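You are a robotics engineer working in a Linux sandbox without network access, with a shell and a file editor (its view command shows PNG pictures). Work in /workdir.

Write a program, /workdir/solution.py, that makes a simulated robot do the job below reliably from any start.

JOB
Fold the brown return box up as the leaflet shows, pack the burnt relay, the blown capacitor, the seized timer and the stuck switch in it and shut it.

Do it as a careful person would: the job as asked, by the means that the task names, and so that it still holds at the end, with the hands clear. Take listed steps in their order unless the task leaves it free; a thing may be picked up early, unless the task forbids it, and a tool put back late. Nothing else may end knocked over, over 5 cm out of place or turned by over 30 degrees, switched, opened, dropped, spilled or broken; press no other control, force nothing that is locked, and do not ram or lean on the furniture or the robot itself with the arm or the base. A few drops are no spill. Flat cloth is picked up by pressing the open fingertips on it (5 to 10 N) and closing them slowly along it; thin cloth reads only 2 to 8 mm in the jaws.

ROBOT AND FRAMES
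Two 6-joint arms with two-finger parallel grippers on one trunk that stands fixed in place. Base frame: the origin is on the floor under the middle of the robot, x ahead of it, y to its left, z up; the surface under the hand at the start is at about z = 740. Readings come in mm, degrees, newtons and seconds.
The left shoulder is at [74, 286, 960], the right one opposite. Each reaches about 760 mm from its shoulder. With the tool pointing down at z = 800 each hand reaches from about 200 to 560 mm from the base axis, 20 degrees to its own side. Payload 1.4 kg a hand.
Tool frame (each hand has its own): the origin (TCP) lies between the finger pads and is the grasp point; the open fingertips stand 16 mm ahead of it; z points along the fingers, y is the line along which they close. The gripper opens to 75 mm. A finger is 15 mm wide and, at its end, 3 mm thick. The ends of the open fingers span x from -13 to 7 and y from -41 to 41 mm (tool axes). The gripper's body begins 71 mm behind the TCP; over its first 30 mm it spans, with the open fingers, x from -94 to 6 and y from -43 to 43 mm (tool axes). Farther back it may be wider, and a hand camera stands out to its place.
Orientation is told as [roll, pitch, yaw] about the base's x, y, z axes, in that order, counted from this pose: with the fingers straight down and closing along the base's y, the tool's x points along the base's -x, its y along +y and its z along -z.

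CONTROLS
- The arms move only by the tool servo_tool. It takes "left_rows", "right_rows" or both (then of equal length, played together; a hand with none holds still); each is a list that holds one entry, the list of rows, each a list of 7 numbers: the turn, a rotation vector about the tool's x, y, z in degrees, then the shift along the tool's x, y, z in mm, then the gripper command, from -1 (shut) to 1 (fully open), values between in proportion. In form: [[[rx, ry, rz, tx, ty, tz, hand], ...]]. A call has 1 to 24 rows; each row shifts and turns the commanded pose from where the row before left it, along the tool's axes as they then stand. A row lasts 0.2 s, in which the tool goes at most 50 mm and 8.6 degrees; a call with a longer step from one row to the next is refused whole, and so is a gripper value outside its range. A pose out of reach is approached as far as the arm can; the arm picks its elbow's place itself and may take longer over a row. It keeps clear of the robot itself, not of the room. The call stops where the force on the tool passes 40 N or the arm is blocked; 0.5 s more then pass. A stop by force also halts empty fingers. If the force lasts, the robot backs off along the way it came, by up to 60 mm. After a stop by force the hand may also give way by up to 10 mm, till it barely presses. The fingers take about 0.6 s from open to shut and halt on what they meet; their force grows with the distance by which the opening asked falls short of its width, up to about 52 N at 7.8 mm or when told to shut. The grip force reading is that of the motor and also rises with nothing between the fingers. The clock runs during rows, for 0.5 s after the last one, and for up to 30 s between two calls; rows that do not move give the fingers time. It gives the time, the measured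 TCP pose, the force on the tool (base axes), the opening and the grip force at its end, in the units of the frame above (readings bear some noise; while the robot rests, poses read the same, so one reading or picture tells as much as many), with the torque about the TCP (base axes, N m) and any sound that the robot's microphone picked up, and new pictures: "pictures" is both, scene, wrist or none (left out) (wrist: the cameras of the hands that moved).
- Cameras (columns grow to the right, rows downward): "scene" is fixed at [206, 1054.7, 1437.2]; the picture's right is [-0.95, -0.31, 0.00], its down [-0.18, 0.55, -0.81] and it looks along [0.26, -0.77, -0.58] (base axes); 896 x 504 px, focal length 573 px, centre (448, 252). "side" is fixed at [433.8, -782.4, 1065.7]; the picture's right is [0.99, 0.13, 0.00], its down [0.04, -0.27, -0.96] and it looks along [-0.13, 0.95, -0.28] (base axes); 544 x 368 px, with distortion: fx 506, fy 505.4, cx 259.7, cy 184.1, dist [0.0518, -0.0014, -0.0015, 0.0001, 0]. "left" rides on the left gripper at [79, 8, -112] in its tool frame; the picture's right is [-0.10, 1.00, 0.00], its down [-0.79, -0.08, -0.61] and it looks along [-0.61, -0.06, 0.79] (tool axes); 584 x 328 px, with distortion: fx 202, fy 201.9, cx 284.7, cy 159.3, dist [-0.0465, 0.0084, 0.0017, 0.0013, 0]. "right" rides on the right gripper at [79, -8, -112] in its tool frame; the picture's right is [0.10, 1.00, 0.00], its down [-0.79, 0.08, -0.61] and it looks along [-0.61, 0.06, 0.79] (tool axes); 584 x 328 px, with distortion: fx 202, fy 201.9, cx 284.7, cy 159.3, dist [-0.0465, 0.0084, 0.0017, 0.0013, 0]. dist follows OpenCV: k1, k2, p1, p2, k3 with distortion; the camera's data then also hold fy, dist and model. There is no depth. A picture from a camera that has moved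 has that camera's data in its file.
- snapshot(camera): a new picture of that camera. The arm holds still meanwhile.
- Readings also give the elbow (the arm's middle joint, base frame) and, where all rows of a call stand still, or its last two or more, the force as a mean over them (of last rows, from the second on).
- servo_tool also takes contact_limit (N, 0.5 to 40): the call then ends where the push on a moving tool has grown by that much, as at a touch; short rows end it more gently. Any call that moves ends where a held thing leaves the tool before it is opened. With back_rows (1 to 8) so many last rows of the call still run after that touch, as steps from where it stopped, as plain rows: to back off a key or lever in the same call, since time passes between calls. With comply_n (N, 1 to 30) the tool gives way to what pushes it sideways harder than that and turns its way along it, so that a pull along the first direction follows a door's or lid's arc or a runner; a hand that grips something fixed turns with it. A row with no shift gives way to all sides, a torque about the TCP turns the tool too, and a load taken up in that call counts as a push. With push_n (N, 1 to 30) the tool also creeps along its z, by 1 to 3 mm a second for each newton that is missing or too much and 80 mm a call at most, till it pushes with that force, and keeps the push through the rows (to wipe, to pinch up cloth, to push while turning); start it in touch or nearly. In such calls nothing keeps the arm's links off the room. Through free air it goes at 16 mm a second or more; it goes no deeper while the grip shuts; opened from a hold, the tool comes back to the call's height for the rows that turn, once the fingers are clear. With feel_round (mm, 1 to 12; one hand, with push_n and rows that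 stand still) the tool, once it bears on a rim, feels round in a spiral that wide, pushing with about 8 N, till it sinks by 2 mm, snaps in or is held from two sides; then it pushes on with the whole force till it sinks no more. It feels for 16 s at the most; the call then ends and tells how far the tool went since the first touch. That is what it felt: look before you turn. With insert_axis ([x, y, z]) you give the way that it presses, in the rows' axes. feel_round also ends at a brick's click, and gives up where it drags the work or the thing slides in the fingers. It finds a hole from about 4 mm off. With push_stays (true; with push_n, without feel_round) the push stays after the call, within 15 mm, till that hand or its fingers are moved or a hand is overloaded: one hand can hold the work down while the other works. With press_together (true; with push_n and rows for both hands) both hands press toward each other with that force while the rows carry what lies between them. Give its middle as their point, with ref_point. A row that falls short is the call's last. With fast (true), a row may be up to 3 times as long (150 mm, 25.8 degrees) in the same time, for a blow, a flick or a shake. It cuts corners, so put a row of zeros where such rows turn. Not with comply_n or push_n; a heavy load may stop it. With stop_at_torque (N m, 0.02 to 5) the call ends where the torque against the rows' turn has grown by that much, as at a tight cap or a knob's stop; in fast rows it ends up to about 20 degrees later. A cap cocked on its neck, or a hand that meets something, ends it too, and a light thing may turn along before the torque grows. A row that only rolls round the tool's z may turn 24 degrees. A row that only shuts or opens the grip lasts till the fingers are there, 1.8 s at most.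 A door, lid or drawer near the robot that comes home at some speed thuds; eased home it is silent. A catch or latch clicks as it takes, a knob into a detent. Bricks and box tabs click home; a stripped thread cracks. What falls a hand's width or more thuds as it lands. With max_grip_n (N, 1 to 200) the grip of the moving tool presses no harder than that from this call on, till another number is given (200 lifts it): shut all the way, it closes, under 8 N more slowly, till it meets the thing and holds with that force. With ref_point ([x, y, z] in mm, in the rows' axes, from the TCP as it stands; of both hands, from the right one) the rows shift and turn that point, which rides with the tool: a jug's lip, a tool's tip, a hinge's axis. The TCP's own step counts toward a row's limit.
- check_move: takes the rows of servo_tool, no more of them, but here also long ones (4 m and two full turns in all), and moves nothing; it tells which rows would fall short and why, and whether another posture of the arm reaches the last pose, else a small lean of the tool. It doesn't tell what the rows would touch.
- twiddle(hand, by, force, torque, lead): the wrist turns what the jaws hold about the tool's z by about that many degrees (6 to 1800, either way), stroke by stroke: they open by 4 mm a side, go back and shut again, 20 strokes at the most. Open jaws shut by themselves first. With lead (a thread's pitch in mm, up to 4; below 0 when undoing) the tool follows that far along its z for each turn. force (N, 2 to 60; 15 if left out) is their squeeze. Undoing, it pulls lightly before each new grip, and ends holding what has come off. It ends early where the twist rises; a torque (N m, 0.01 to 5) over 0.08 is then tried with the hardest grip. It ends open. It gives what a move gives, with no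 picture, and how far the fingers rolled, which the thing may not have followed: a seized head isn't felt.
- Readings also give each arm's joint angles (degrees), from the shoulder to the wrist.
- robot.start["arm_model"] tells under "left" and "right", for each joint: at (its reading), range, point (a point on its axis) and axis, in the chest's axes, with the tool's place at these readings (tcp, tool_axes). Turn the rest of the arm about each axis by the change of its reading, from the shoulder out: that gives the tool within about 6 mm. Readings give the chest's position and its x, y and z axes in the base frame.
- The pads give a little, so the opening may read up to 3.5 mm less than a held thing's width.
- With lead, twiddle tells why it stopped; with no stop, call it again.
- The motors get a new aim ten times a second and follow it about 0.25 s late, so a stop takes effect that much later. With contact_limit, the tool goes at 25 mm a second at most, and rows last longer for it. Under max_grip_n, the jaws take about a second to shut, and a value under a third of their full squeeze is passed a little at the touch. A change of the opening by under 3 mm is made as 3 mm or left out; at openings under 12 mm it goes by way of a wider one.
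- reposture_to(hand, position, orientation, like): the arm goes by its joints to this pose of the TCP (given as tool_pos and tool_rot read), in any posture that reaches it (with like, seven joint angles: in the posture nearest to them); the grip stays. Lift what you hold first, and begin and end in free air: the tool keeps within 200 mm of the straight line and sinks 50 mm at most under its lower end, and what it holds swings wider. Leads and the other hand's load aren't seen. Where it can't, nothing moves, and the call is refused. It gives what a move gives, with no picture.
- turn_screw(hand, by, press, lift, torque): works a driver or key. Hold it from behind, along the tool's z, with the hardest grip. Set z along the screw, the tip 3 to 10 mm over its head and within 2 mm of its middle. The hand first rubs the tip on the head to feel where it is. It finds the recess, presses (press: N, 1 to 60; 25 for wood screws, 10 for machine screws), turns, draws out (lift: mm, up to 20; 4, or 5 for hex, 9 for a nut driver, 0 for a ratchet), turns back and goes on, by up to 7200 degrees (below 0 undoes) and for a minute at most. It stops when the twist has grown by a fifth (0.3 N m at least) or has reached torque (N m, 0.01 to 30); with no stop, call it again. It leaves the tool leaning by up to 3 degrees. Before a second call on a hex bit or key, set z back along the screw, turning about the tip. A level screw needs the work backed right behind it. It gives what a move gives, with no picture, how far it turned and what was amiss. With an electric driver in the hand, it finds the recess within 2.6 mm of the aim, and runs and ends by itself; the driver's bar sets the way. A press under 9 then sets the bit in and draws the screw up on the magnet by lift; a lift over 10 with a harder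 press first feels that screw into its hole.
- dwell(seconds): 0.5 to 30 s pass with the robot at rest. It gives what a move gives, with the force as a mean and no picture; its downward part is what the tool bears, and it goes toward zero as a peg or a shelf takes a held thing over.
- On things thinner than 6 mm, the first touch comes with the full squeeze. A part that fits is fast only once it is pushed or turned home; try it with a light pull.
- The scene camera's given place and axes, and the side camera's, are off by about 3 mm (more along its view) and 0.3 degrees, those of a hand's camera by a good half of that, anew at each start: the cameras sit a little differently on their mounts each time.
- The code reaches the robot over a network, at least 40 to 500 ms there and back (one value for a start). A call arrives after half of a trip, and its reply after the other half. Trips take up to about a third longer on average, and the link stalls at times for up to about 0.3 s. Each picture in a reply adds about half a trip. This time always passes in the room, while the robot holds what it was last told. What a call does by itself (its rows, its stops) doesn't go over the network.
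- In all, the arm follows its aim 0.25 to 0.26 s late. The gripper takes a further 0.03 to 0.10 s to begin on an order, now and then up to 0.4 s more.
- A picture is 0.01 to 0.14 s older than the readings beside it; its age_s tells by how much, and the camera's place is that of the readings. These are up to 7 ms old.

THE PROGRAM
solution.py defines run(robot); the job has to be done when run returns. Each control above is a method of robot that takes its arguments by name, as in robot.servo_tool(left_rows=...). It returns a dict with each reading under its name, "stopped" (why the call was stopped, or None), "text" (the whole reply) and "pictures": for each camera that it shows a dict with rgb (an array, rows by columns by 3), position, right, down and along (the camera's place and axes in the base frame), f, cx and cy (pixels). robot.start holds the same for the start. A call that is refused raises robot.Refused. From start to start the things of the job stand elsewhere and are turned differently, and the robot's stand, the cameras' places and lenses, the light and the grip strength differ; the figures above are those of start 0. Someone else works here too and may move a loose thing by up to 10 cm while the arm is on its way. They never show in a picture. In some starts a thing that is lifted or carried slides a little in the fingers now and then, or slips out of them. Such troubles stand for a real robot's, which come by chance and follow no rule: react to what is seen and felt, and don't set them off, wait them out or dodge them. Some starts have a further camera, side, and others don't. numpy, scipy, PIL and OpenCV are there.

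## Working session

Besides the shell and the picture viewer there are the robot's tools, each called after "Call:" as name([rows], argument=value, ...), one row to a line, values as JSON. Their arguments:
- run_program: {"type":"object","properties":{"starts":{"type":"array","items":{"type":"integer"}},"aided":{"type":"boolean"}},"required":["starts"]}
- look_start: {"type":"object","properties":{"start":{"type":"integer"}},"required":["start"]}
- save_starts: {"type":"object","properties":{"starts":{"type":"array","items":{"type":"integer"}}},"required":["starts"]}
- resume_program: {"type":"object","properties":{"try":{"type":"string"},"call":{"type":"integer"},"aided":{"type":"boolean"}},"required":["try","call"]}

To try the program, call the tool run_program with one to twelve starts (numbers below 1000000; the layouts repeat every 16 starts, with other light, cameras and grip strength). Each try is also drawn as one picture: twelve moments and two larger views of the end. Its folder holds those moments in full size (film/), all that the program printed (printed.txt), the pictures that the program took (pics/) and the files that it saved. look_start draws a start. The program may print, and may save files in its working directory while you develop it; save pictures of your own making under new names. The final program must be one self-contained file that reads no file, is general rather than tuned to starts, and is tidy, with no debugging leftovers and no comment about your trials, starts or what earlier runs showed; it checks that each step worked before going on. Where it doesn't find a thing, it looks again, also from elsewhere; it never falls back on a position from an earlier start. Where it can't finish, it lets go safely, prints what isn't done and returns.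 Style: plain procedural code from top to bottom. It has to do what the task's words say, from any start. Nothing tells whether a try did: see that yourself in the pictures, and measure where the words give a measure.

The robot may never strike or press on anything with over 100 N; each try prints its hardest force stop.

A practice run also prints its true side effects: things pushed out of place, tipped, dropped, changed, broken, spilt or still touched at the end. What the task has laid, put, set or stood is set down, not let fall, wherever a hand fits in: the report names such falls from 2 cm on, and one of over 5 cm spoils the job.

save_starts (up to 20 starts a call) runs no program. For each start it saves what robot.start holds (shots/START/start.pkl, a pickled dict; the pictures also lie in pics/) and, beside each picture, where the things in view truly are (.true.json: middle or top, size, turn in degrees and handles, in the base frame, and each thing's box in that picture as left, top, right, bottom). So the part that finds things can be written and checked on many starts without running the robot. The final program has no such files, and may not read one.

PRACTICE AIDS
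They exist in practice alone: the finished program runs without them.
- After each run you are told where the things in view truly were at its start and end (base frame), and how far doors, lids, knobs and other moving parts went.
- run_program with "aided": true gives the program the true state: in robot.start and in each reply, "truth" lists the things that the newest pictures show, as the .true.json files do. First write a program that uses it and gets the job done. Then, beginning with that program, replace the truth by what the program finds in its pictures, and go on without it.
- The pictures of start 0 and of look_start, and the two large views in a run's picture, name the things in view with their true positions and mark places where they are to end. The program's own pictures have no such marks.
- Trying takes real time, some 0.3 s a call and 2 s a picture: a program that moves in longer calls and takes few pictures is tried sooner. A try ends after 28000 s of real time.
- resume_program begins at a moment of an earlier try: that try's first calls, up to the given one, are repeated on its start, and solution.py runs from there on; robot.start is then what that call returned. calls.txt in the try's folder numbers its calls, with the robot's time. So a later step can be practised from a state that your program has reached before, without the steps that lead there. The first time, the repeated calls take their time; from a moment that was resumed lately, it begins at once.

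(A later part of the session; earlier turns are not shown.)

```bash
cd /workdir; cat src/fold.py
```

```text
def other(h): return 'left' if h=='right' else 'right'
class Hinge:
    """crease through the point c; 'out' points along the flat panel, 'up' is where it folds to"""
    def __init__(s,c,out,up=UP): s.c,s.out,s.up=np.asarray(c,float),unit(out),unit(up)
    def rad(s,a): return s.out*cs(a)[0]+s.up*cs(a)[1]
    def tan(s,a): return s.rad(a+90)
    def at(s,a,r): return s.c+r*s.rad(a)
    def polar(s,p): d=p-s.c; return np.degrees(np.arctan2(d@s.up,d@s.out)),np.hypot(d@s.up,d@s.out)
def across(h,p,d,lean=0,toward=None):
    """fingers down and closing along d"""
    az=np.degrees(np.arctan2(p[1]+(300 if h=='right' else -300),p[0]-60))
    y=(np.degrees(np.arctan2(d[1],d[0]))-90-az+90)%180-90+az
    return ori(y,lean,-d if toward is None else toward)
def hold(h,p,toward,F=24,lean=28,side=(0,0,0)):
    R=pitched(h,across(h,p,toward,lean,toward),toward,[p+80*UP,p+30*np.asarray(toward)-30*UP])
    return (p+25*UP,R,-1),[(p,),push(h,p,R,-F*UP+np.asarray(side,float))]
def lift(h,K,L,N=11,T=3.8,top=50,lean=7,name=''):
    R=across(h,K.at(0,L),K.out,lean); ref=gap(h,np.sign(R[:,1]@K.out),75); p=K.at(0,L+10)
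    go(**{h:(p+20*UP,R,1),h[0]+'ref':ref},clear=800)
    mv(h,[(p,),push(h,p,R,-3*UP,ref)],ref,step=8); z0=tip(h,ref)[2]; dz=(z0-K.c[2])*UP
    mv(h,[push(h,K.at(0,L+2)+dz,R,-3*K.out-2*UP,ref),push(h,K.at(0,L+2)+dz,R,-N*K.out-2*UP,ref)],ref,step=8,pictures='wrist'); sh('engaged z0=%.1f'%z0,h,ref)
    r=(tip(h,ref)-K.c)@K.out
    path=[push(h,K.at(a,r)+dz,R,-N*np.interp(a,[0,30,50],[1,1,0.7])*K.rad(a)+T*np.interp(a,[0,8,50],[0.3,1,1.4])*K.tan(a),ref) for a in (0,4,8,14,20,30,40,50) if a<=top]
    mv(h,path,ref,step=8,pictures='wrist'); sh('lifted',h,ref); a,r=K.polar(tip(h,ref)-dz); print('   polar',a,r)
    mv(h,[push(h,K.at(b,L+1)+dz,R,-3*K.rad(b),ref) for b in (a,a*0.6)]+[(K.at(a*0.6,L+20)+dz,R),(K.at(a*0.6,L+20)+30*UP,R,-1)],ref,step=12,pictures='wrist'); sh('rest',h,ref)
    return r>L-5 and a>20
def overfold(h,K,L,M=0.3,a0=15,lean=30):
    R=across(h,K.at(0,L),K.out,lean); dn=K.rad(180+90-lean+14)
    def pt(a): return K.at(a,L+3)+12*dn if a<90-lean+14 else K.at(a+5,L-11)
    def F(a): return M*1000/(L-4)*np.interp(a,[10,90,180],[0.5,0.9,1.3])*K.tan(a)-np.interp(a,[0,30,70],[5,5,0])*K.rad(a)
    p=pt(a0); p[2]=max(p[2],743)
    go(**{h:(p+15*K.out+20*UP,R,-1)},clear=790); mv(h,[(p+15*K.out,),(p,)],step=6)
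    mv(h,[push(h,pt(a),R,F(a)) for a in range(a0+5,91,10)],step=8,pictures='wrist'); sh('fold90',h); print('   polar',K.polar(tip(h)))
    mv(h,[push(h,pt(a),R,F(a)) for a in range(100,141,10)],step=8,pictures='wrist'); sh('fold140',h); print('   polar',K.polar(tip(h)))
    mv(h,[push(h,pt(a),R,F(a)) for a in range(150,171,10)],step=8,pictures='wrist'); sh('fold170',h); print('   polar',K.polar(tip(h)))
    mv(h,[push(h,pt(170),R,-20*UP)],step=6,pictures='both'); sh('press',h)
    mv(h,[(K.at(a,L-8),R) for a in (160,140,120,100,80)]+[(K.at(70,L+30),)],step=10,pictures='wrist'); sh('free',h)
def ear(h,s,f,end=185):
    K=Hinge(B(s*91.5,f*78.3,27),f*S.V,-s*S.U); R=ori(S.yaw,10 if f<0 else 5,S.V)
    go(**{h:(K.at(-70,42),R,-1)},clear=815)
    def w(a): return push(h,K.at(min(a,170)-12,42),R,np.interp(a,[-40,0,90,170,200],[0,1.2,2,3,6])*K.tan(min(a,170)))
    mv(h,[w(a) for a in range(-50,91,20)],step=10,pictures='wrist'); sh('ear90',h); print('   polar',K.polar(tip(h)))
    mv(h,[w(a) for a in (110,130,150,170,end)],step=10,pictures='wrist'); sh('ear170',h); print('   polar',K.polar(tip(h)))
    mv(h,[(K.at(a,42),R) for a in (140,120,100,80,60)]+[(K.at(60,42)+50*UP,)],step=12,pictures='wrist'); sh('free',h)
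def carry(h,local,R,o,yaw,via=None):
    """grip a wall at the box point 'local' and slide the box to o, yaw"""
    p=B(*local); go(**{h:(p+35*UP,R,jaw(40))},clear=830); mv(h,[(p,)],step=12); settle(h,p,n=1)
    mv(h,[(ctip(h),None,-1,1)],max_grip_n=20); print('grip',S.r[h+'_opening'],S.r[h+'_finger_force'])
    d=p-S.o; path=[]
    for k in np.linspace(0,1,9)[1:]:
        Q=rot(UP,(yaw-S.yaw)*max(0,(k-0.25)/0.75)); path.append((S.o+(o-S.o)*min(1,k*2)+Q@d+UP,Q@R))
    mv(h,path,step=12,turn=4); settle(h,path[-1][0],n=1)
    mv(h,[(ctip(h),None,jaw(30),1),(ctip(h)+50*UP,)],pictures='scene')
def ear(h,s,f,a0=-25,end=165,r=38):
    K=Hinge(B(s*91.5,f*78.3,30),f*S.V,-s*S.U)
    mid=across(h,K.at(80,r),K.tan(80)); ax=np.cross(K.out,K.up)
    def R(a): return rot(ax,a-80)@mid
    b=a0
    while solve(h,K.at(a0,r),R(b))[1]>0.5 and b<40: b+=5
    print('start',b,'end',solve(h,K.at(end,r),R(end))[1])
    b+=3
    go(**{h:(K.at(a0,r)+35*UP,R(b),jaw(45))},clear=815); mv(h,[(K.at(a0,r),)],step=12)
    mv(h,[(K.at(b,r),None,-1,3)],max_grip_n=25,pictures='wrist'); sh('grip',h)
    def w(a): return push(h,K.at(a,r),R(a),1.0*K.tan(a))
    mv(h,[w(a) for a in range(b+10,91,15)],step=10,turn=7,pictures='wrist'); sh('ear90',h); print('   polar',K.polar(tip(h)))
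    mv(h,[w(a) for a in (105,120,135,150,end)],step=10,turn=7,pictures='wrist'); sh('ear170',h); print('   polar',K.polar(tip(h)))
    mv(h,[(K.at(a,r),R(a)) for a in (140,120,100,85)]+[(K.at(85,r),None,jaw(25),1),(K.at(85,r)+45*UP,)],step=12,turn=8,pictures='wrist'); sh('free',h)
def roll(h,u=0):
    K=Hinge(B(u,-81.7,1.5),-S.V); T=Hinge(B(u,-80,52),-S.V)
    R=across(h,K.c,K.out,30); dn=K.rad(180+74)
    def pt(a): return K.at(a,106)+12*dn if a<45 else K.at(a,np.interp(a,[45,70],[94,86]))
    mv(h,[push(h,pt(a),R,np.interp(a,[10,90],[1.6,3.3])*K.tan(a)-np.interp(a,[0,30,60],[2,2,0])*K.rad(a)) for a in range(20,91,10)],step=10,pictures='wrist'); sh('up',h)
    def w(a,F): return push(h,T.at(a,38),across(h,K.c,K.out,np.interp(a,[100,170],[30,0])),F*T.tan(a))
    mv(h,[w(105,5),w(120,6),w(135,7)],step=8,pictures='wrist'); sh('135',h)
    mv(h,[w(150,7),w(165,7),w(178,7)],step=8,pictures='both'); sh('180',h)
    R=across(h,K.c,K.out); 
    def c(v,z,op,F): return push(h,B(u,-81.7+v,z),R,F,g=jaw(op))
    mv(h,[c(19,55,46,-7*UP)+(4,)],pictures='wrist'); sh('open',h)
    mv(h,[c(17,40,42,-7*UP)],step=4,pictures='wrist'); sh('down',h)
    mv(h,[c(14,30,32,-6*UP)],step=3,pictures='wrist',max_grip_n=200); sh('down',h)
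    mv(h,[c(9,22,22,-5*UP)],step=3,pictures='wrist'); sh('down',h)
    mv(h,[c(5,18,12,-4*UP)],step=3,pictures='wrist'); sh('down',h); print(S.r[h+'_finger_force'])
    mv(h,[c(3,18,5,-4*UP)+(4,)],pictures='wrist'); sh('pinch',h); print(S.r[h+'_finger_force'])
    mv(h,[c(3,20,30,0*UP)+(4,)],pictures='wrist'); sh('let go',h)
    mv(h,[c(3,20,70,0*UP)+(4,),c(3,90,70,0*UP)],pictures='both'); sh('let go',h)
def roll(h,u=0):
    K=Hinge(B(u,-81.7,1.5),-S.V)
    R=across(h,K.c,K.out,50); dn=K.rad(180+54)
    def pt(a): return K.at(a,106)+12*dn if a<45 else K.at(a,np.interp(a,[45,70],[94,86]))
    mv(h,[push(h,pt(a),R,1.8*K.tan(a)-np.interp(a,[0,30,60],[2,2,0])*K.rad(a)) for a in range(20,71,10)],step=10,pictures='wrist'); sh('up',h)
    def c(v,z,op,tilt,fv,fz):
        """outer fingertip at v, z from the crease"""
        Q=across(h,K.c,K.out,tilt); p=B(u,-81.7+v,z)+op/2*(S.V*cs(tilt)[0]+UP*cs(tilt)[1])
        return push(h,p,Q,fv*S.V+fz*UP,g=jaw(op))
    mv(h,[c(-60,40,56,50,1.5,0)+(4,),c(-36,44,56,50,2,0)],step=8,pictures='wrist'); sh('open',h)
    mv(h,[c(-18,42,56,50,3,-1),c(-3,36,56,50,4,-2)],step=8,pictures='wrist'); sh('backed',h)
    mv(h,[c(-3,36,50,25,4,-4)],step=8,pictures='wrist'); sh('turn',h)
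    mv(h,[c(-3,35,44,0,3,-5)],step=8,pictures='wrist'); sh('level',h)
    mv(h,[c(-3,28,44,0,1,-12)],step=4,pictures='wrist',max_grip_n=200); sh('down',h)
    mv(h,[c(-3,20,39,0,0,-15)],step=4,pictures='wrist'); sh('down',h); print(S.r[h+'_finger_force'])
    mv(h,[c(-3,14,31,0,0,-15)],step=4,pictures='wrist'); sh('down',h); print(S.r[h+'_finger_force'])
    mv(h,[c(-3,12,26,0,0,-8)+(3,)],pictures='wrist'); sh('down',h); print(S.r[h+'_finger_force'])
    for op in (22,18,14,9,3):
        mv(h,[c(-3,12,op,0,0,0)+(3,)],pictures='wrist'); sh('pinch',h); print(S.r[h+'_finger_force'])
    mv(h,[c(-12,20,30,0,0,0)+(4,)],pictures='wrist'); sh('let go',h)
    mv(h,[c(-30,20,66,0,0,0)+(4,),c(-30,90,66,0,0,0)],pictures='both'); sh('let go',h)
def lift(h,K,L,N=12,T=3.8,top=40,lean=7):
    R=across(h,K.at(0,L),K.out,lean); ref=gap(h,np.sign(R[:,1]@K.out),75); p=K.at(0,L+12)
    go(**{h:(p+20*UP,R,1),h[0]+'ref':ref},clear=790)
    mv(h,[(p,),push(h,p,R,-3*UP,ref)],ref,step=8); z0=tip(h,ref)[2]; dz=(z0-K.c[2])*UP
    mv(h,[push(h,K.at(0,L+2)+dz,R,-3*K.out-2*UP,ref),push(h,K.at(0,L+2)+dz,R,-N*K.out-2*UP,ref)],ref,step=8); sh('engaged z0=%.1f'%z0,h,ref)
    r=(tip(h,ref)-K.c)@K.out
    path=[push(h,K.at(a,r)+dz,R,-N*K.rad(a)+T*np.interp(a,[0,8,50],[0.5,1,1.4])*K.tan(a),ref)+(1,) for a in (0,10,20,30,40) if a<=top]
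    mv(h,path,ref,pictures='wrist'); sh('lifted',h,ref); a,r1=K.polar(tip(h,ref)-dz); print('   polar',a,r1,r)
    mv(h,[push(h,K.at(b,L+1)+dz,R,-3*K.rad(b),ref) for b in (min(a,45),min(a,45)*0.6)]+[(K.at(min(a,45)*0.6,L+20)+dz,R),(K.at(min(a,45)*0.6,L+20)+30*UP,R)],ref,step=12,pictures='wrist'); sh('rest',h,ref)
    return r1>r-6 and a>25 and a<60
def overfold(h,K,L,peak=150,M=0.3,a0=15,lean=30):
    R=pitched(h,across(h,K.at(0,L),K.out,lean),K.out,[K.at(0,L)+60*UP,K.at(150,L+20)]); dn=K.rad(180+90-lean+14)
    def pt(a): return K.at(a,L+3)+12*dn if a<90-lean+14 else K.at(a+5,L-11)
    def F(a): return M*1000/(L-4)*np.interp(a,[10,90,180],[0.5,0.9,1.3])*K.tan(a)-np.interp(a,[0,30,70],[5,5,0])*K.rad(a)
    p=pt(a0); p[2]=max(p[2],743)
    go(**{h:(p+15*K.out+20*UP,R,-1)},clear=790); mv(h,[(p+15*K.out,),(p,)],step=6)
    mv(h,[push(h,pt(a),R,F(a)) for a in [*range(a0+5,peak-4,10),peak]],step=8,pictures='wrist'); sh('peak',h); print('   polar',K.polar(tip(h)))
    mv(h,[(K.at(a,L-8),R) for a in range(peak-10,int(peak*0.45),-20)]+[(K.at(peak*0.45,L+30),)],step=10,pictures='wrist'); sh('free',h)
def lift(h,K,L,N=15,lean=7,n=1):
    R=across(h,K.at(0,L),K.out,lean); ref=gap(h,np.sign(R[:,1]@K.out),75); p=K.at(0,L+12)
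    R=pitched(h,R,K.out,[p+50*UP,p-50*K.out],ref)
    go(**{h:(p+20*UP,R,1),h[0]+'ref':ref},clear=790)
    mv(h,[(p,),push(h,p,R,-3*UP,ref)],ref,step=8); z0=tip(h,ref)[2]; dz=(z0-K.c[2])*UP
    mv(h,[push(h,K.at(0,L+2)+dz,R,-3*K.out-2*UP,ref),push(h,K.at(0,L+2)+dz,R,-N*K.out-2*UP,ref)],ref,step=8); sh('engaged z0=%.1f'%z0,h,ref)
    r=(tip(h,ref)-K.c)@K.out
    path=[push(h,K.at(a,r)+dz,R,-k*N*K.out+z*UP,ref)+(n,) for a,k,z in ((5,1,2),(15,1,2),(25,0.9,1),(35,0.7,0),(45,0.5,0))]
    mv(h,path,ref,pictures='wrist'); sh('lifted',h,ref); a,r1=K.polar(tip(h,ref)-dz); print('   polar',a,r1,r)
    b=min(a,60)
    mv(h,[push(h,K.at(c,L+1)+dz,R,-3*K.rad(c),ref) for c in (b,b*0.6)]+[(K.at(b*0.6,L+20)+dz,R),(K.at(b*0.6,L+20)+30*UP,R)],ref,step=12,pictures='wrist'); sh('rest',h,ref)
    return r1>r-6 and a>25
def lift(h,K,L,N=12,lean=5,down=16):
    R=across(h,K.at(0,L),K.out,lean); ref=gap(h,np.sign(R[:,1]@K.out),75); p=K.at(0,L+12)
    go(**{h:(p+20*UP,R,1),h[0]+'ref':ref},clear=790)
    mv(h,[(p,),push(h,p,R,-3*UP,ref)],ref,step=8); z0=tip(h,ref)[2]; dz=(z0-K.c[2])*UP; e=K.at(0,L+2)+dz
    mv(h,[push(h,e,R,-3*K.out-2*UP,ref),push(h,e,R,-N*K.out-2*UP,ref),push(h,e,R,-N*K.out-down*UP,ref),push(h,e,R,-N*K.out-3*UP,ref)],ref,step=10); sh('engaged z0=%.1f'%z0,h,ref)
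    r=(tip(h,ref)-K.c)@K.out
    path=[push(h,K.at(a,r)+dz,R,-k*N*K.out+z*UP,ref)+(1,) for a,k,z in ((8,1,3),(20,1,2),(30,0.8,1),(40,0.6,0))]
    mv(h,path,ref,pictures='wrist'); sh('lifted',h,ref); a,r1=K.polar(tip(h,ref)-dz); print('   polar',a,r1,r)
    b=min(a,60)
    mv(h,[push(h,K.at(c,L+1)+dz,R,-3*K.rad(c),ref) for c in (b,b*0.6)]+[(K.at(b*0.6,L+20)+dz,R),(K.at(b*0.6,L+20)+30*UP,R)],ref,step=12,pictures='wrist'); sh('rest',h,ref)
    return r1>r-6 and 22<a<90
def unhold(o,w): mv(o,[(w[0]-15*UP,w[1]),(w[0]+60*UP,w[1])])
def tilt(h,K,L,N=6,lean=16,top=38,op=70,pics=None):
    R=across(h,K.at(0,L),K.out,lean); ref=gap(h,np.sign(R[:,1]@K.out),op); p=K.at(0,L+12)
    go(**{h:(p+20*UP,R,jaw(op)),h[0]+'ref':ref},clear=790)
    mv(h,[(p,),push(h,p,R,-3*UP,ref)],ref,step=8); z0=tip(h,ref)[2]; dz=(z0-K.c[2])*UP; e=K.at(0,L)+dz
    mv(h,[push(h,e,R,-3*K.out-4*UP,ref),push(h,e,R,-N*K.out-4*UP,ref)],ref,step=10); sh('engaged z0=%.1f'%z0,h,ref)
    r=(tip(h,ref)-K.c)@K.out
    def w(a): return push(h,K.at(a,r)+dz,R,-N*K.rad(a)+1.0*K.tan(a),ref)
    for A in ((0,3,6,10),(15,20,25),(30,34,top)):
        mv(h,[w(a) for a in A],ref,step=12,pictures=pics); sh('lifted',h,ref); a,r1=K.polar(tip(h,ref)-dz); print('   polar %.1f %.1f %.1f'%(a,r1,r))
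        if r1<r-15: break
    b=A[-1]
    mv(h,[push(h,K.at(c,r)+dz,R,-0.6*N*K.rad(c),ref) for c in np.linspace(b,3,6)]+[(K.at(2,L+20)+dz,R),(K.at(2,L+20)+30*UP,R)],ref,step=15,pictures=pics); sh('rest',h,ref)
    return r1>r-15
def kink(h,s,peak=35):
    """grip a side wall and rock the tray about the back crease, the lid resting on the table"""
    p=B(s*91.5,20,28); c=B(0,81.5,0); R=rot(S.U,peak/2)@across(h,p,S.U)
    go(**{h:(p-40*R[:,2],R,jaw(40))},clear=830); mv(h,[(p,)],step=12); settle(h,p,n=1)
    mv(h,[(ctip(h),None,-1,1)],max_grip_n=45); print('grip',S.r[h+'_opening'],S.r[h+'_finger_force'])
    e=ctip(h)-p
    def w(a): Q=rot(S.U,-a); return (c+Q@(p-c)+e,Q@R)
    mv(h,[w(a) for a in np.linspace(0,peak,5)[1:]],step=12,turn=5,pictures='both'); sh('kinked',h)
    mv(h,[w(a) for a in np.linspace(peak,0,5)[1:]],step=12,turn=5)
    mv(h,[(ctip(h),None,jaw(30),1),(ctip(h)-50*R[:,2],)],pictures='scene'); sh('rest',h)
def flapfold(h,K,L,holdat,peak=175,M=0.3,name=''):
    o=other(h)
    def RR(lean): return across(h,K.at(0,L),K.out,lean)
    P=pitched(h,RR(30),K.out,[K.at(0,L+30)+30*UP,K.at(170,L+20)])@RR(30).T
    R=P@RR(50)
    w,path=hold(o,holdat,K.out,side=3*K.out); w=(w[0]+30*UP,)+w[1:]
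    go(**{h:(K.at(0,L+25)+20*UP,R,-1),o:w},clear=830)
    mv(h,[(K.at(0,L+25)+3*UP,),(K.at(0,L-11)+3*UP,)],step=8,pictures='wrist'); sh('under',h)
    mv(o,path,step=10,pictures='both'); sh('held',o)
    def lean(a): return np.interp(a,[20,70],[50,30])
    def pt(a):
        l=lean(a); return K.at(a,L+3)+12*K.rad(284-l) if a<104-l else K.at(a+5*(a<165),L-11)
    def F(a): return M*1000/(L-4)*np.interp(a,[10,90,180],[0.5,0.9,1.3])*K.tan(a)-np.interp(a,[0,30,70],[4,4,0])*K.rad(a)
    mv(h,[push(h,pt(a),P@RR(lean(a)),F(a)) for a in range(20,91,10)],step=8,pictures='wrist'); sh('90',h); print('   polar',K.polar(tip(h)))
    R=P@RR(30)
    mv(h,[push(h,pt(a),R,F(a)) for a in [*range(100,peak-4,10),peak]],step=8,pictures='wrist'); sh('peak',h); print('   polar',K.polar(tip(h)))
    if peak>165: mv(h,[push(h,pt(170),R,-20*UP)],step=6,pictures='both'); sh('press',h)
    mv(h,[(K.at(a,L-8),R) for a in range(peak-10,int(peak*0.45),-20)]+[(K.at(peak*0.45,L+30),),(K.at(peak*0.45,L+30)+50*UP,)],step=10,pictures='wrist'); sh('free',h)
    unhold(o,w)
def force(h): return np.array(S.r[h+'_force'],float)
def track(h,path,ref=TIP,Fmax=18,pictures=None,log=None):
    """follow (point, orientation) pairs, each command keeping the lead that the load needs"""
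    for k,(p,R) in enumerate(path):
        lead=ctip(h,ref)-tip(h,ref); D=S.cmd[h][1]@pose(S.r,h)[1].T
        if np.linalg.norm(force(h))>Fmax: lead*=0.8
        mv(h,[(p+lead,D@R)],ref,step=20,turn=8,pictures=pictures if k==len(path)-1 else None)
        if log: print('     ',log(tip(h,ref)),force(h),ang())
def flapfold(h,K,L,holdat,peak=175,a0=0):
    o=other(h); r=L-13
    def RR(lean): return across(h,K.at(0,L),K.out,lean)
    P=pitched(h,RR(30),K.out,[K.at(0,L+30)+30*UP,K.at(170,L+20)])@RR(30).T
    def lean(a): return np.interp(a,[20,70],[50,30])
    def pt(a):
        l=lean(a); return K.at(a,L+3)+13*K.rad(284-l) if a<104-l else K.at(a,r)-3*K.tan(a)
    w,path=hold(o,holdat,K.out,side=3*K.out); w=(w[0]+30*UP,)+w[1:]
    if a0:
        go(**{h:(pt(a0)+15*K.out+30*UP,P@RR(lean(a0)),-1),o:w},clear=830); mv(h,[(pt(a0)+15*K.out,)],step=10)
    else:
        go(**{h:(K.at(0,L+25)+20*UP,P@RR(50),-1),o:w},clear=830)
        mv(h,[(K.at(0,L+25)+3*UP,),(K.at(0,L-11)+3*UP,)],step=8,pictures='wrist'); sh('under',h)
    mv(o,path,step=10); sh('held',o)
    def path(A): return [(pt(a),P@RR(lean(a))) for a in A]
    log=lambda p:np.array(K.polar(p))
    track(h,path(range(max(a0,20),101,13)),pictures='wrist',log=log)
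    track(h,path([*range(110,peak-6,13),peak]),pictures='wrist',log=log); R=P@RR(30)
    if peak>165: mv(h,[push(h,K.at(170,r),R,-22*UP)],step=6,pictures='wrist'); sh('press',h)
    mv(h,[(K.at(a,L-10),R) for a in range(peak-10,int(peak*0.45),-20)]+[(K.at(peak*0.45,L+30),),(K.at(peak*0.45,L+30)+50*UP,)],step=10,pictures='wrist'); sh('free',h)
    unhold(o,w)
def flapfold(h,K,L,holdat,peak=170,a0=0,r=26):
    o=other(h)
    def RR(lean): return across(h,K.at(0,L),K.out,lean)
    P=pitched(h,RR(30),K.out,[K.at(0,L+30)+30*UP,K.at(170,L+20)])@RR(30).T
    def lean(a): return np.interp(a,[20,70],[50,30])
    def pt(a):
        l=lean(a); return K.at(a,L+3)+(L+3-r)*K.rad(284-l) if a<104-l else K.at(a,r)-3*K.tan(a)
    w,path=hold(o,holdat,K.out,side=3*K.out); w=(w[0]+30*UP,)+w[1:]; R=P@RR(50)
    go(**{h:(K.at(0,L+25)+20*UP,R,-1),o:w},clear=830)
    mv(h,[push(h,K.at(0,L+20),R,-3*UP)],step=8); sh('down',h)
    mv(h,[push(h,K.at(0,r-4),R,-3*UP-2*K.out)],step=8,pictures='wrist'); sh('under',h)
    mv(o,path,step=10); sh('held',o)
    def path(A): return [(pt(a),P@RR(lean(a))) for a in A]
    log=lambda p:np.array(K.polar(p))
    track(h,path(range(45,101,15)),pictures='wrist'); sh('90',h)
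    track(h,path([*range(110,peak-6,15),peak]),pictures='wrist'); R=P@RR(30); sh('peak',h)
    if peak>165: mv(h,[push(h,K.at(170,r),R,-22*UP)],step=6,pictures='wrist'); sh('press',h)
    mv(h,[(K.at(a,L-10),R) for a in range(peak-10,int(peak*0.45),-20)]+[(K.at(peak*0.45,L+30),),(K.at(peak*0.45,L+30)+50*UP,)],step=10,pictures='wrist'); sh('free',h)
    unhold(o,w)
def lidpt(u,a,r,off=0):
    """point of the lid, r from its crease, with back wall and lid turned by a in all"""
    b=min(a,90); c=B(u,81.5,1.5)+49*(S.V*cs(b)[0]+UP*cs(b)[1])
    return c+r*(S.V*cs(a)[0]+UP*cs(a)[1])+off*(S.V*cs(a-90)[0]+UP*cs(a-90)[1])
def shut():
    h='right'; g=B(-91.5,-40,33); Rg=rot(S.U,35)@across('left',g,S.U)
    R=pitched(h,across(h,B(87,220),S.U,50),S.U,[B(120,220,40)]); R1=across(h,B(87,80),S.U,50); R2=across(h,B(87,0),S.U,20)
    go(left=(g-40*Rg[:,2],Rg,jaw(40)),right=(B(115,220,25),R,-1),clear=840); mv('left',[(g,)],step=12); settle('left',g,n=1)
    mv('left',[(ctip('left'),None,-1,1)],max_grip_n=30); print('grip',S.r['left_opening'])
    mv(h,[push(h,B(110,220,1),R,-3*UP),push(h,B(62,220,1),R,-3*UP-2*S.U)],step=8,pictures='both'); sh('under',h)
    mv(h,[(lidpt(55,a,90+a/3,10),R if a<40 else R1) for a in range(15,91,15)],step=15,pictures='both'); sh('90',h)
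    mv(h,[(lidpt(50,a,120,6),R1) for a in (105,120,135)],step=15,pictures='both'); sh('135',h)
    mv('left',[(ctip('left'),None,jaw(25),1),(ctip('left')-70*Rg[:,2],),(ctip('left')-70*Rg[:,2]-80*S.U,)],step=15); sh('left off',h)
    for a,u in ((150,35),(160,20),(170,5),(180,0)):
        mv(h,[(lidpt(u,a,125,2),R2)],step=8,pictures='both'); sh(str(a),h)
    for F in (8,18):
        mv(h,[push(h,lidpt(0,180,135,2),R2,-F*UP)],step=6,pictures='both'); sh('press',h)
    for z in (2,12,30,80): mv(h,[(lidpt(0,180,135,z),R2)],step=6,pictures='scene'); sh('off',h)
def kink(h,s,peak=35,lean0=None):
    p=B(s*91.5,20,28); c=B(0,81.5,0); R=rot(S.U,lean0 or peak/2)@across(h,p,S.U)
    go(**{h:(p-40*R[:,2],R,jaw(40))},clear=830); mv(h,[(p,)],step=12); settle(h,p,n=1)
    mv(h,[(ctip(h),None,-1,1)],max_grip_n=45); print('grip',S.r[h+'_opening'],S.r[h+'_finger_force'])
    e=ctip(h)-p
    def w(a): Q=rot(S.U,-a); return (c+Q@(p-c)+e,Q@R)
    mv(h,[w(a) for a in np.linspace(0,peak,5)[1:]],step=20,turn=8,pictures='wrist'); sh('kinked',h)
    mv(h,[w(a) for a in np.linspace(peak,0,5)[1:]],step=20,turn=8)
    mv(h,[(ctip(h),None,jaw(30),1),(ctip(h)-50*R[:,2],)],pictures='scene'); sh('rest',h)
def flapfold(h,find,L,holdat,peak=170,r=26):
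    o=other(h); K=find()
    def RR(lean): return across(h,K.at(0,L),K.out,lean)
    P=pitched(h,RR(30),K.out,[K.at(0,L+30)+30*UP,K.at(170,L+20)])@RR(30).T
    def lean(a): return np.interp(a,[20,70],[50,30])
    def pt(a):
        l=lean(a); return K.at(a,L+1)+(L+1-r)*np.interp(a,[15,45],[0.7,1])*K.rad(284-l) if a<104-l else K.at(a,r)-3*K.tan(a)
    w,hp=hold(o,holdat,K.out,F=14,lean=26); w=(w[0]+20*UP,)+w[1:]; R=P@RR(50)
    go(**{h:(K.at(0,L+25)+20*UP,R,-1),o:w},clear=830)
    track(h,[(K.at(0,L+10)+3*UP,R),(K.at(0,L-10)+2*UP,R)]); sh('under',h)
    track(o,[(holdat+z*UP,w[1]) for z in (20,6,-2)])
    mv(o,hp[1:],step=12,pictures="wrist"); sh("held",o); K=find()
    def path(A): return [(pt(a),P@RR(lean(a))) for a in A]
    T=4
    for k in range(18):
        a,d=K.polar(tip(h))
        if a>peak-12 or d>L+3: break
        a1=min(a+(22 if a>20 else 16),peak-5); d1=d+np.clip(r-d,-3,3); N=np.interp(a,[0,30,50,80],[1.5,1.5,4,1])*(d>r)
        mv(h,[push(h,K.at(a1,d1),P@RR(np.interp(a1,[30,70],[50,30])),T*K.tan(a1)-N*K.rad(a1))],step=20,turn=8)
        a,d=K.polar(tip(h)); T=np.clip(-force(h)@K.tan(a),0,9); print('   a=%.0f d=%.1f T=%.1f N=%.1f'%(a,d,T,force(h)@K.rad(a)),ang()[-22:])
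    R=P@RR(30)
    mv(h,[push(h,K.at(168,min(d,r+4)),R,-11*UP)],step=14,turn=8,pictures='wrist'); sh('peak',h)
    mv(h,[(K.at(a,L-10),R) for a in (160,140,120,100,80)]+[(K.at(76,L+30),),(K.at(76,L+30)+40*UP,)],step=20)
    mv(o,[(holdat-6*UP,w[1]),(holdat+90*UP,w[1])],step=25)
def shut():
    h='right'; g=B(-91.5,-40,33); Rg=rot(S.U,35)@across('left',g,S.U)
    R=pitched(h,across(h,B(87,220),S.U,50),S.U,[B(125,220,40),lidpt(55,45,110),lidpt(55,90,130)]); R2=across(h,B(87,0),S.U,20)
    go(left=(g-40*Rg[:,2],Rg,jaw(40)),right=(B(115,220,25),R,-1),clear=860); mv('left',[(g,)],step=12); settle('left',g,n=1)
    mv('left',[(ctip('left'),None,-1,1)],max_grip_n=30); print('grip',S.r['left_opening'])
    c=ctip('left'); mv('left',[(c+45*UP,)],step=15)
    track(h,[(B(90,220,8),R),(B(58,220,6),R)],pictures='scene'); sh('under',h); mv('left',[(c,)],step=15)
    mv(h,[(lidpt(55,a,90+a/3,14),R) for a in range(30,91,15)],step=15,pictures='both'); sh('90',h)
    mv(h,[(lidpt(50,a,120,6),R) for a in (105,120,135)],step=15,pictures='both'); sh('135',h)
    mv('left',[(ctip('left'),None,jaw(25),1),(ctip('left')-70*Rg[:,2],),(ctip('left')-70*Rg[:,2]-80*S.U,)],step=15); sh('left off',h)
    for a,u in ((150,35),(160,20),(170,5),(180,0)):
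        track(h,[(lidpt(u,a,125,2),R2)],pictures='scene'); sh(str(a),h)
    for F in (8,18):
        mv(h,[push(h,lidpt(0,180,135,2),R2,-F*UP)],step=10,pictures='scene'); sh('press',h)
    for z in (2,12,30,80): mv(h,[(lidpt(0,180,135,z),R2)],step=10,pictures='scene'); sh('off',h)
def pin(h,at,toward,F=14,lean=26,above=25):
    w,hp=hold(h,at,toward,F=F,lean=lean); go(**{h:(at+above*UP,w[1],-1)},clear=830)
    track(h,[(at+8*UP,w[1]),(at-2*UP,w[1])]); mv(h,hp[1:],step=12); return w
def unpin(h,at,w,up=70): mv(h,[(at-5*UP,w[1]),(at+up*UP,w[1])],step=25)
def pinchear(h,s):
    R=across(h,B(s*70,60),S.U); c=lambda u,v,z=25:B(s*u,v,z)
    go(**{h:(c(81,104,60),R,jaw(50))},clear=830); mv(h,[(c(81,104),),(c(81,56),)],step=12,pictures='wrist'); sh('pushed',h)
    mv(h,[(c(89,46),None,-1,5),(c(89,46),None,-1,3)],max_grip_n=30,pictures='wrist'); sh('pinched',h)
    mv(h,[(c(81,54),None,jaw(50),3),(c(81,98),),(c(81,98,70),)],step=15,pictures='wrist'); sh('free',h)
def kink(h,s,peak=55,lean0=30,F=9):
    p=B(s*91.5,35,28); c=B(0,81.5,0); R=rot(S.U,lean0)@across(h,p,S.U)
    go(**{h:(p-40*R[:,2],R,jaw(40))},clear=830); mv(h,[(p,)],step=15); settle(h,p,n=1)
    mv(h,[(ctip(h),None,-1,1)],max_grip_n=50); print('grip',S.r[h+'_opening'],S.r[h+'_finger_force'])
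    def w(a,F): Q=rot(S.U,-a); return push(h,c+Q@(p-c),Q@R,-F*UP)
    mv(h,[w(a,F*min(1,a/14)) for a in np.linspace(0,peak,5)[1:]],step=20,turn=8,pictures='scene'); sh('kinked',h)
    mv(h,[w(a,0) for a in np.linspace(peak,0,4)[1:]],step=20,turn=8)
    mv(h,[(ctip(h),None,jaw(30),1),(ctip(h)-50*R[:,2],)],pictures='scene'); sh('rest',h)
def lp(b,l,r,off=3):
    c=B(0,81.5,1.5)+49*(S.V*cs(b)[0]+UP*cs(b)[1]); a=b+l
    return c+r*(S.V*cs(a)[0]+UP*cs(a)[1])+off*(S.V*cs(a-90)[0]+UP*cs(a-90)[1])
def now(n): return S.T[n]['now'] if n in S.T else 20
def shut():
    h='left'; at=B(0,-35,3); w=pin('right',at,S.V,lean=30); frame()
    b,l=now('back wall'),now('lid'); R=across(h,B(0,200),S.V,50)
    e=lp(b,l,153,0); go(left=(e+30*S.V+5*UP,R,-1),clear=860); mv(h,[(e+15*S.V-22*UP,),(e-22*S.V-28*UP,)],step=15,pictures='scene'); sh('under',h)
    mv(h,[(lp(b+(90-b)*k,l,120,12-9*k),) for k in (0.2,0.4,0.6,0.8,1)],step=20,pictures='scene'); sh('up',h)
    mv(h,[(lp(90,l,120,25),),(lp(90,0,25,25),),(lp(90,0,20,3),),(lp(90,0,20,-18),)],step=20,pictures='scene'); sh('wall',h)
    mv(h,[(lp(90,0,60,70),)],step=20); unpin('right',at,w,90); snap(); sh('rest',h); frame()
    R1=across('right',B(0,-90),S.U,35,S.V); print(R1)
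    go(right=(B(0,-100,32),R1,1),clear=830); track('right',[(B(0,-92,32),R1)])
    b,l=now('back wall'),now('lid')
    mv(h,[(lp(b,l,55,15),)]+[(lp(b+(90-b)*k,l,55,0)-12*k*S.V,) for k in (0.3,0.6,1)],step=12,pictures='scene'); sh('90',h); sh('stop','right')
    for l in (25,45,60,72,82,90):
        mv(h,[push(h,lp(90,l,55,2),R,-3.5*S.V-2.5*cs(l)[1]*UP)],step=10,pictures='scene'); sh(str(l),h)
    mv(h,[push(h,lp(90,90,55,2),R,-5*S.V-12*UP)],step=10,pictures='scene'); sh('press',h)
    R1=across('right',B(0,-90),S.V,25,S.V); at=B(0,-55,53)
    mv(h,[push(h,lp(90,90,55,2),R,-3.5*S.V-10*UP)],step=10); mv('right',[(B(0,-120,40),),(B(0,-120,90),)]); w=pin('right',at,S.V,F=20,lean=20); snap(); sh('press2','right')
    mv(h,[(lp(90,90,55,0),R),(lp(90,90,40,70),R)],step=15,pictures='scene'); sh('left off',h)
    for z in (0,12,60): mv('right',[(at+z*UP,w[1])],step=12,pictures='scene'); sh('off','right')
```

```bash
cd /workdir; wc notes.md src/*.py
```

```text
    6   136   689 notes.md
  156   659  8750 src/dev.py
   39   112  2588 src/e1.py
    8    20   409 src/e10.py
   23    44  1604 src/e2.py
   19    42  1303 src/e3.py
   15    38   980 src/e4.py
   11    28   826 src/e5.py
   15    58   979 src/e6.py
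   14    62   910 src/e7.py
   11    31   573 src/e8.py
    7    20   356 src/e9.py
  343  1211 25616 src/fold.py
  667  2461 45583 total
```

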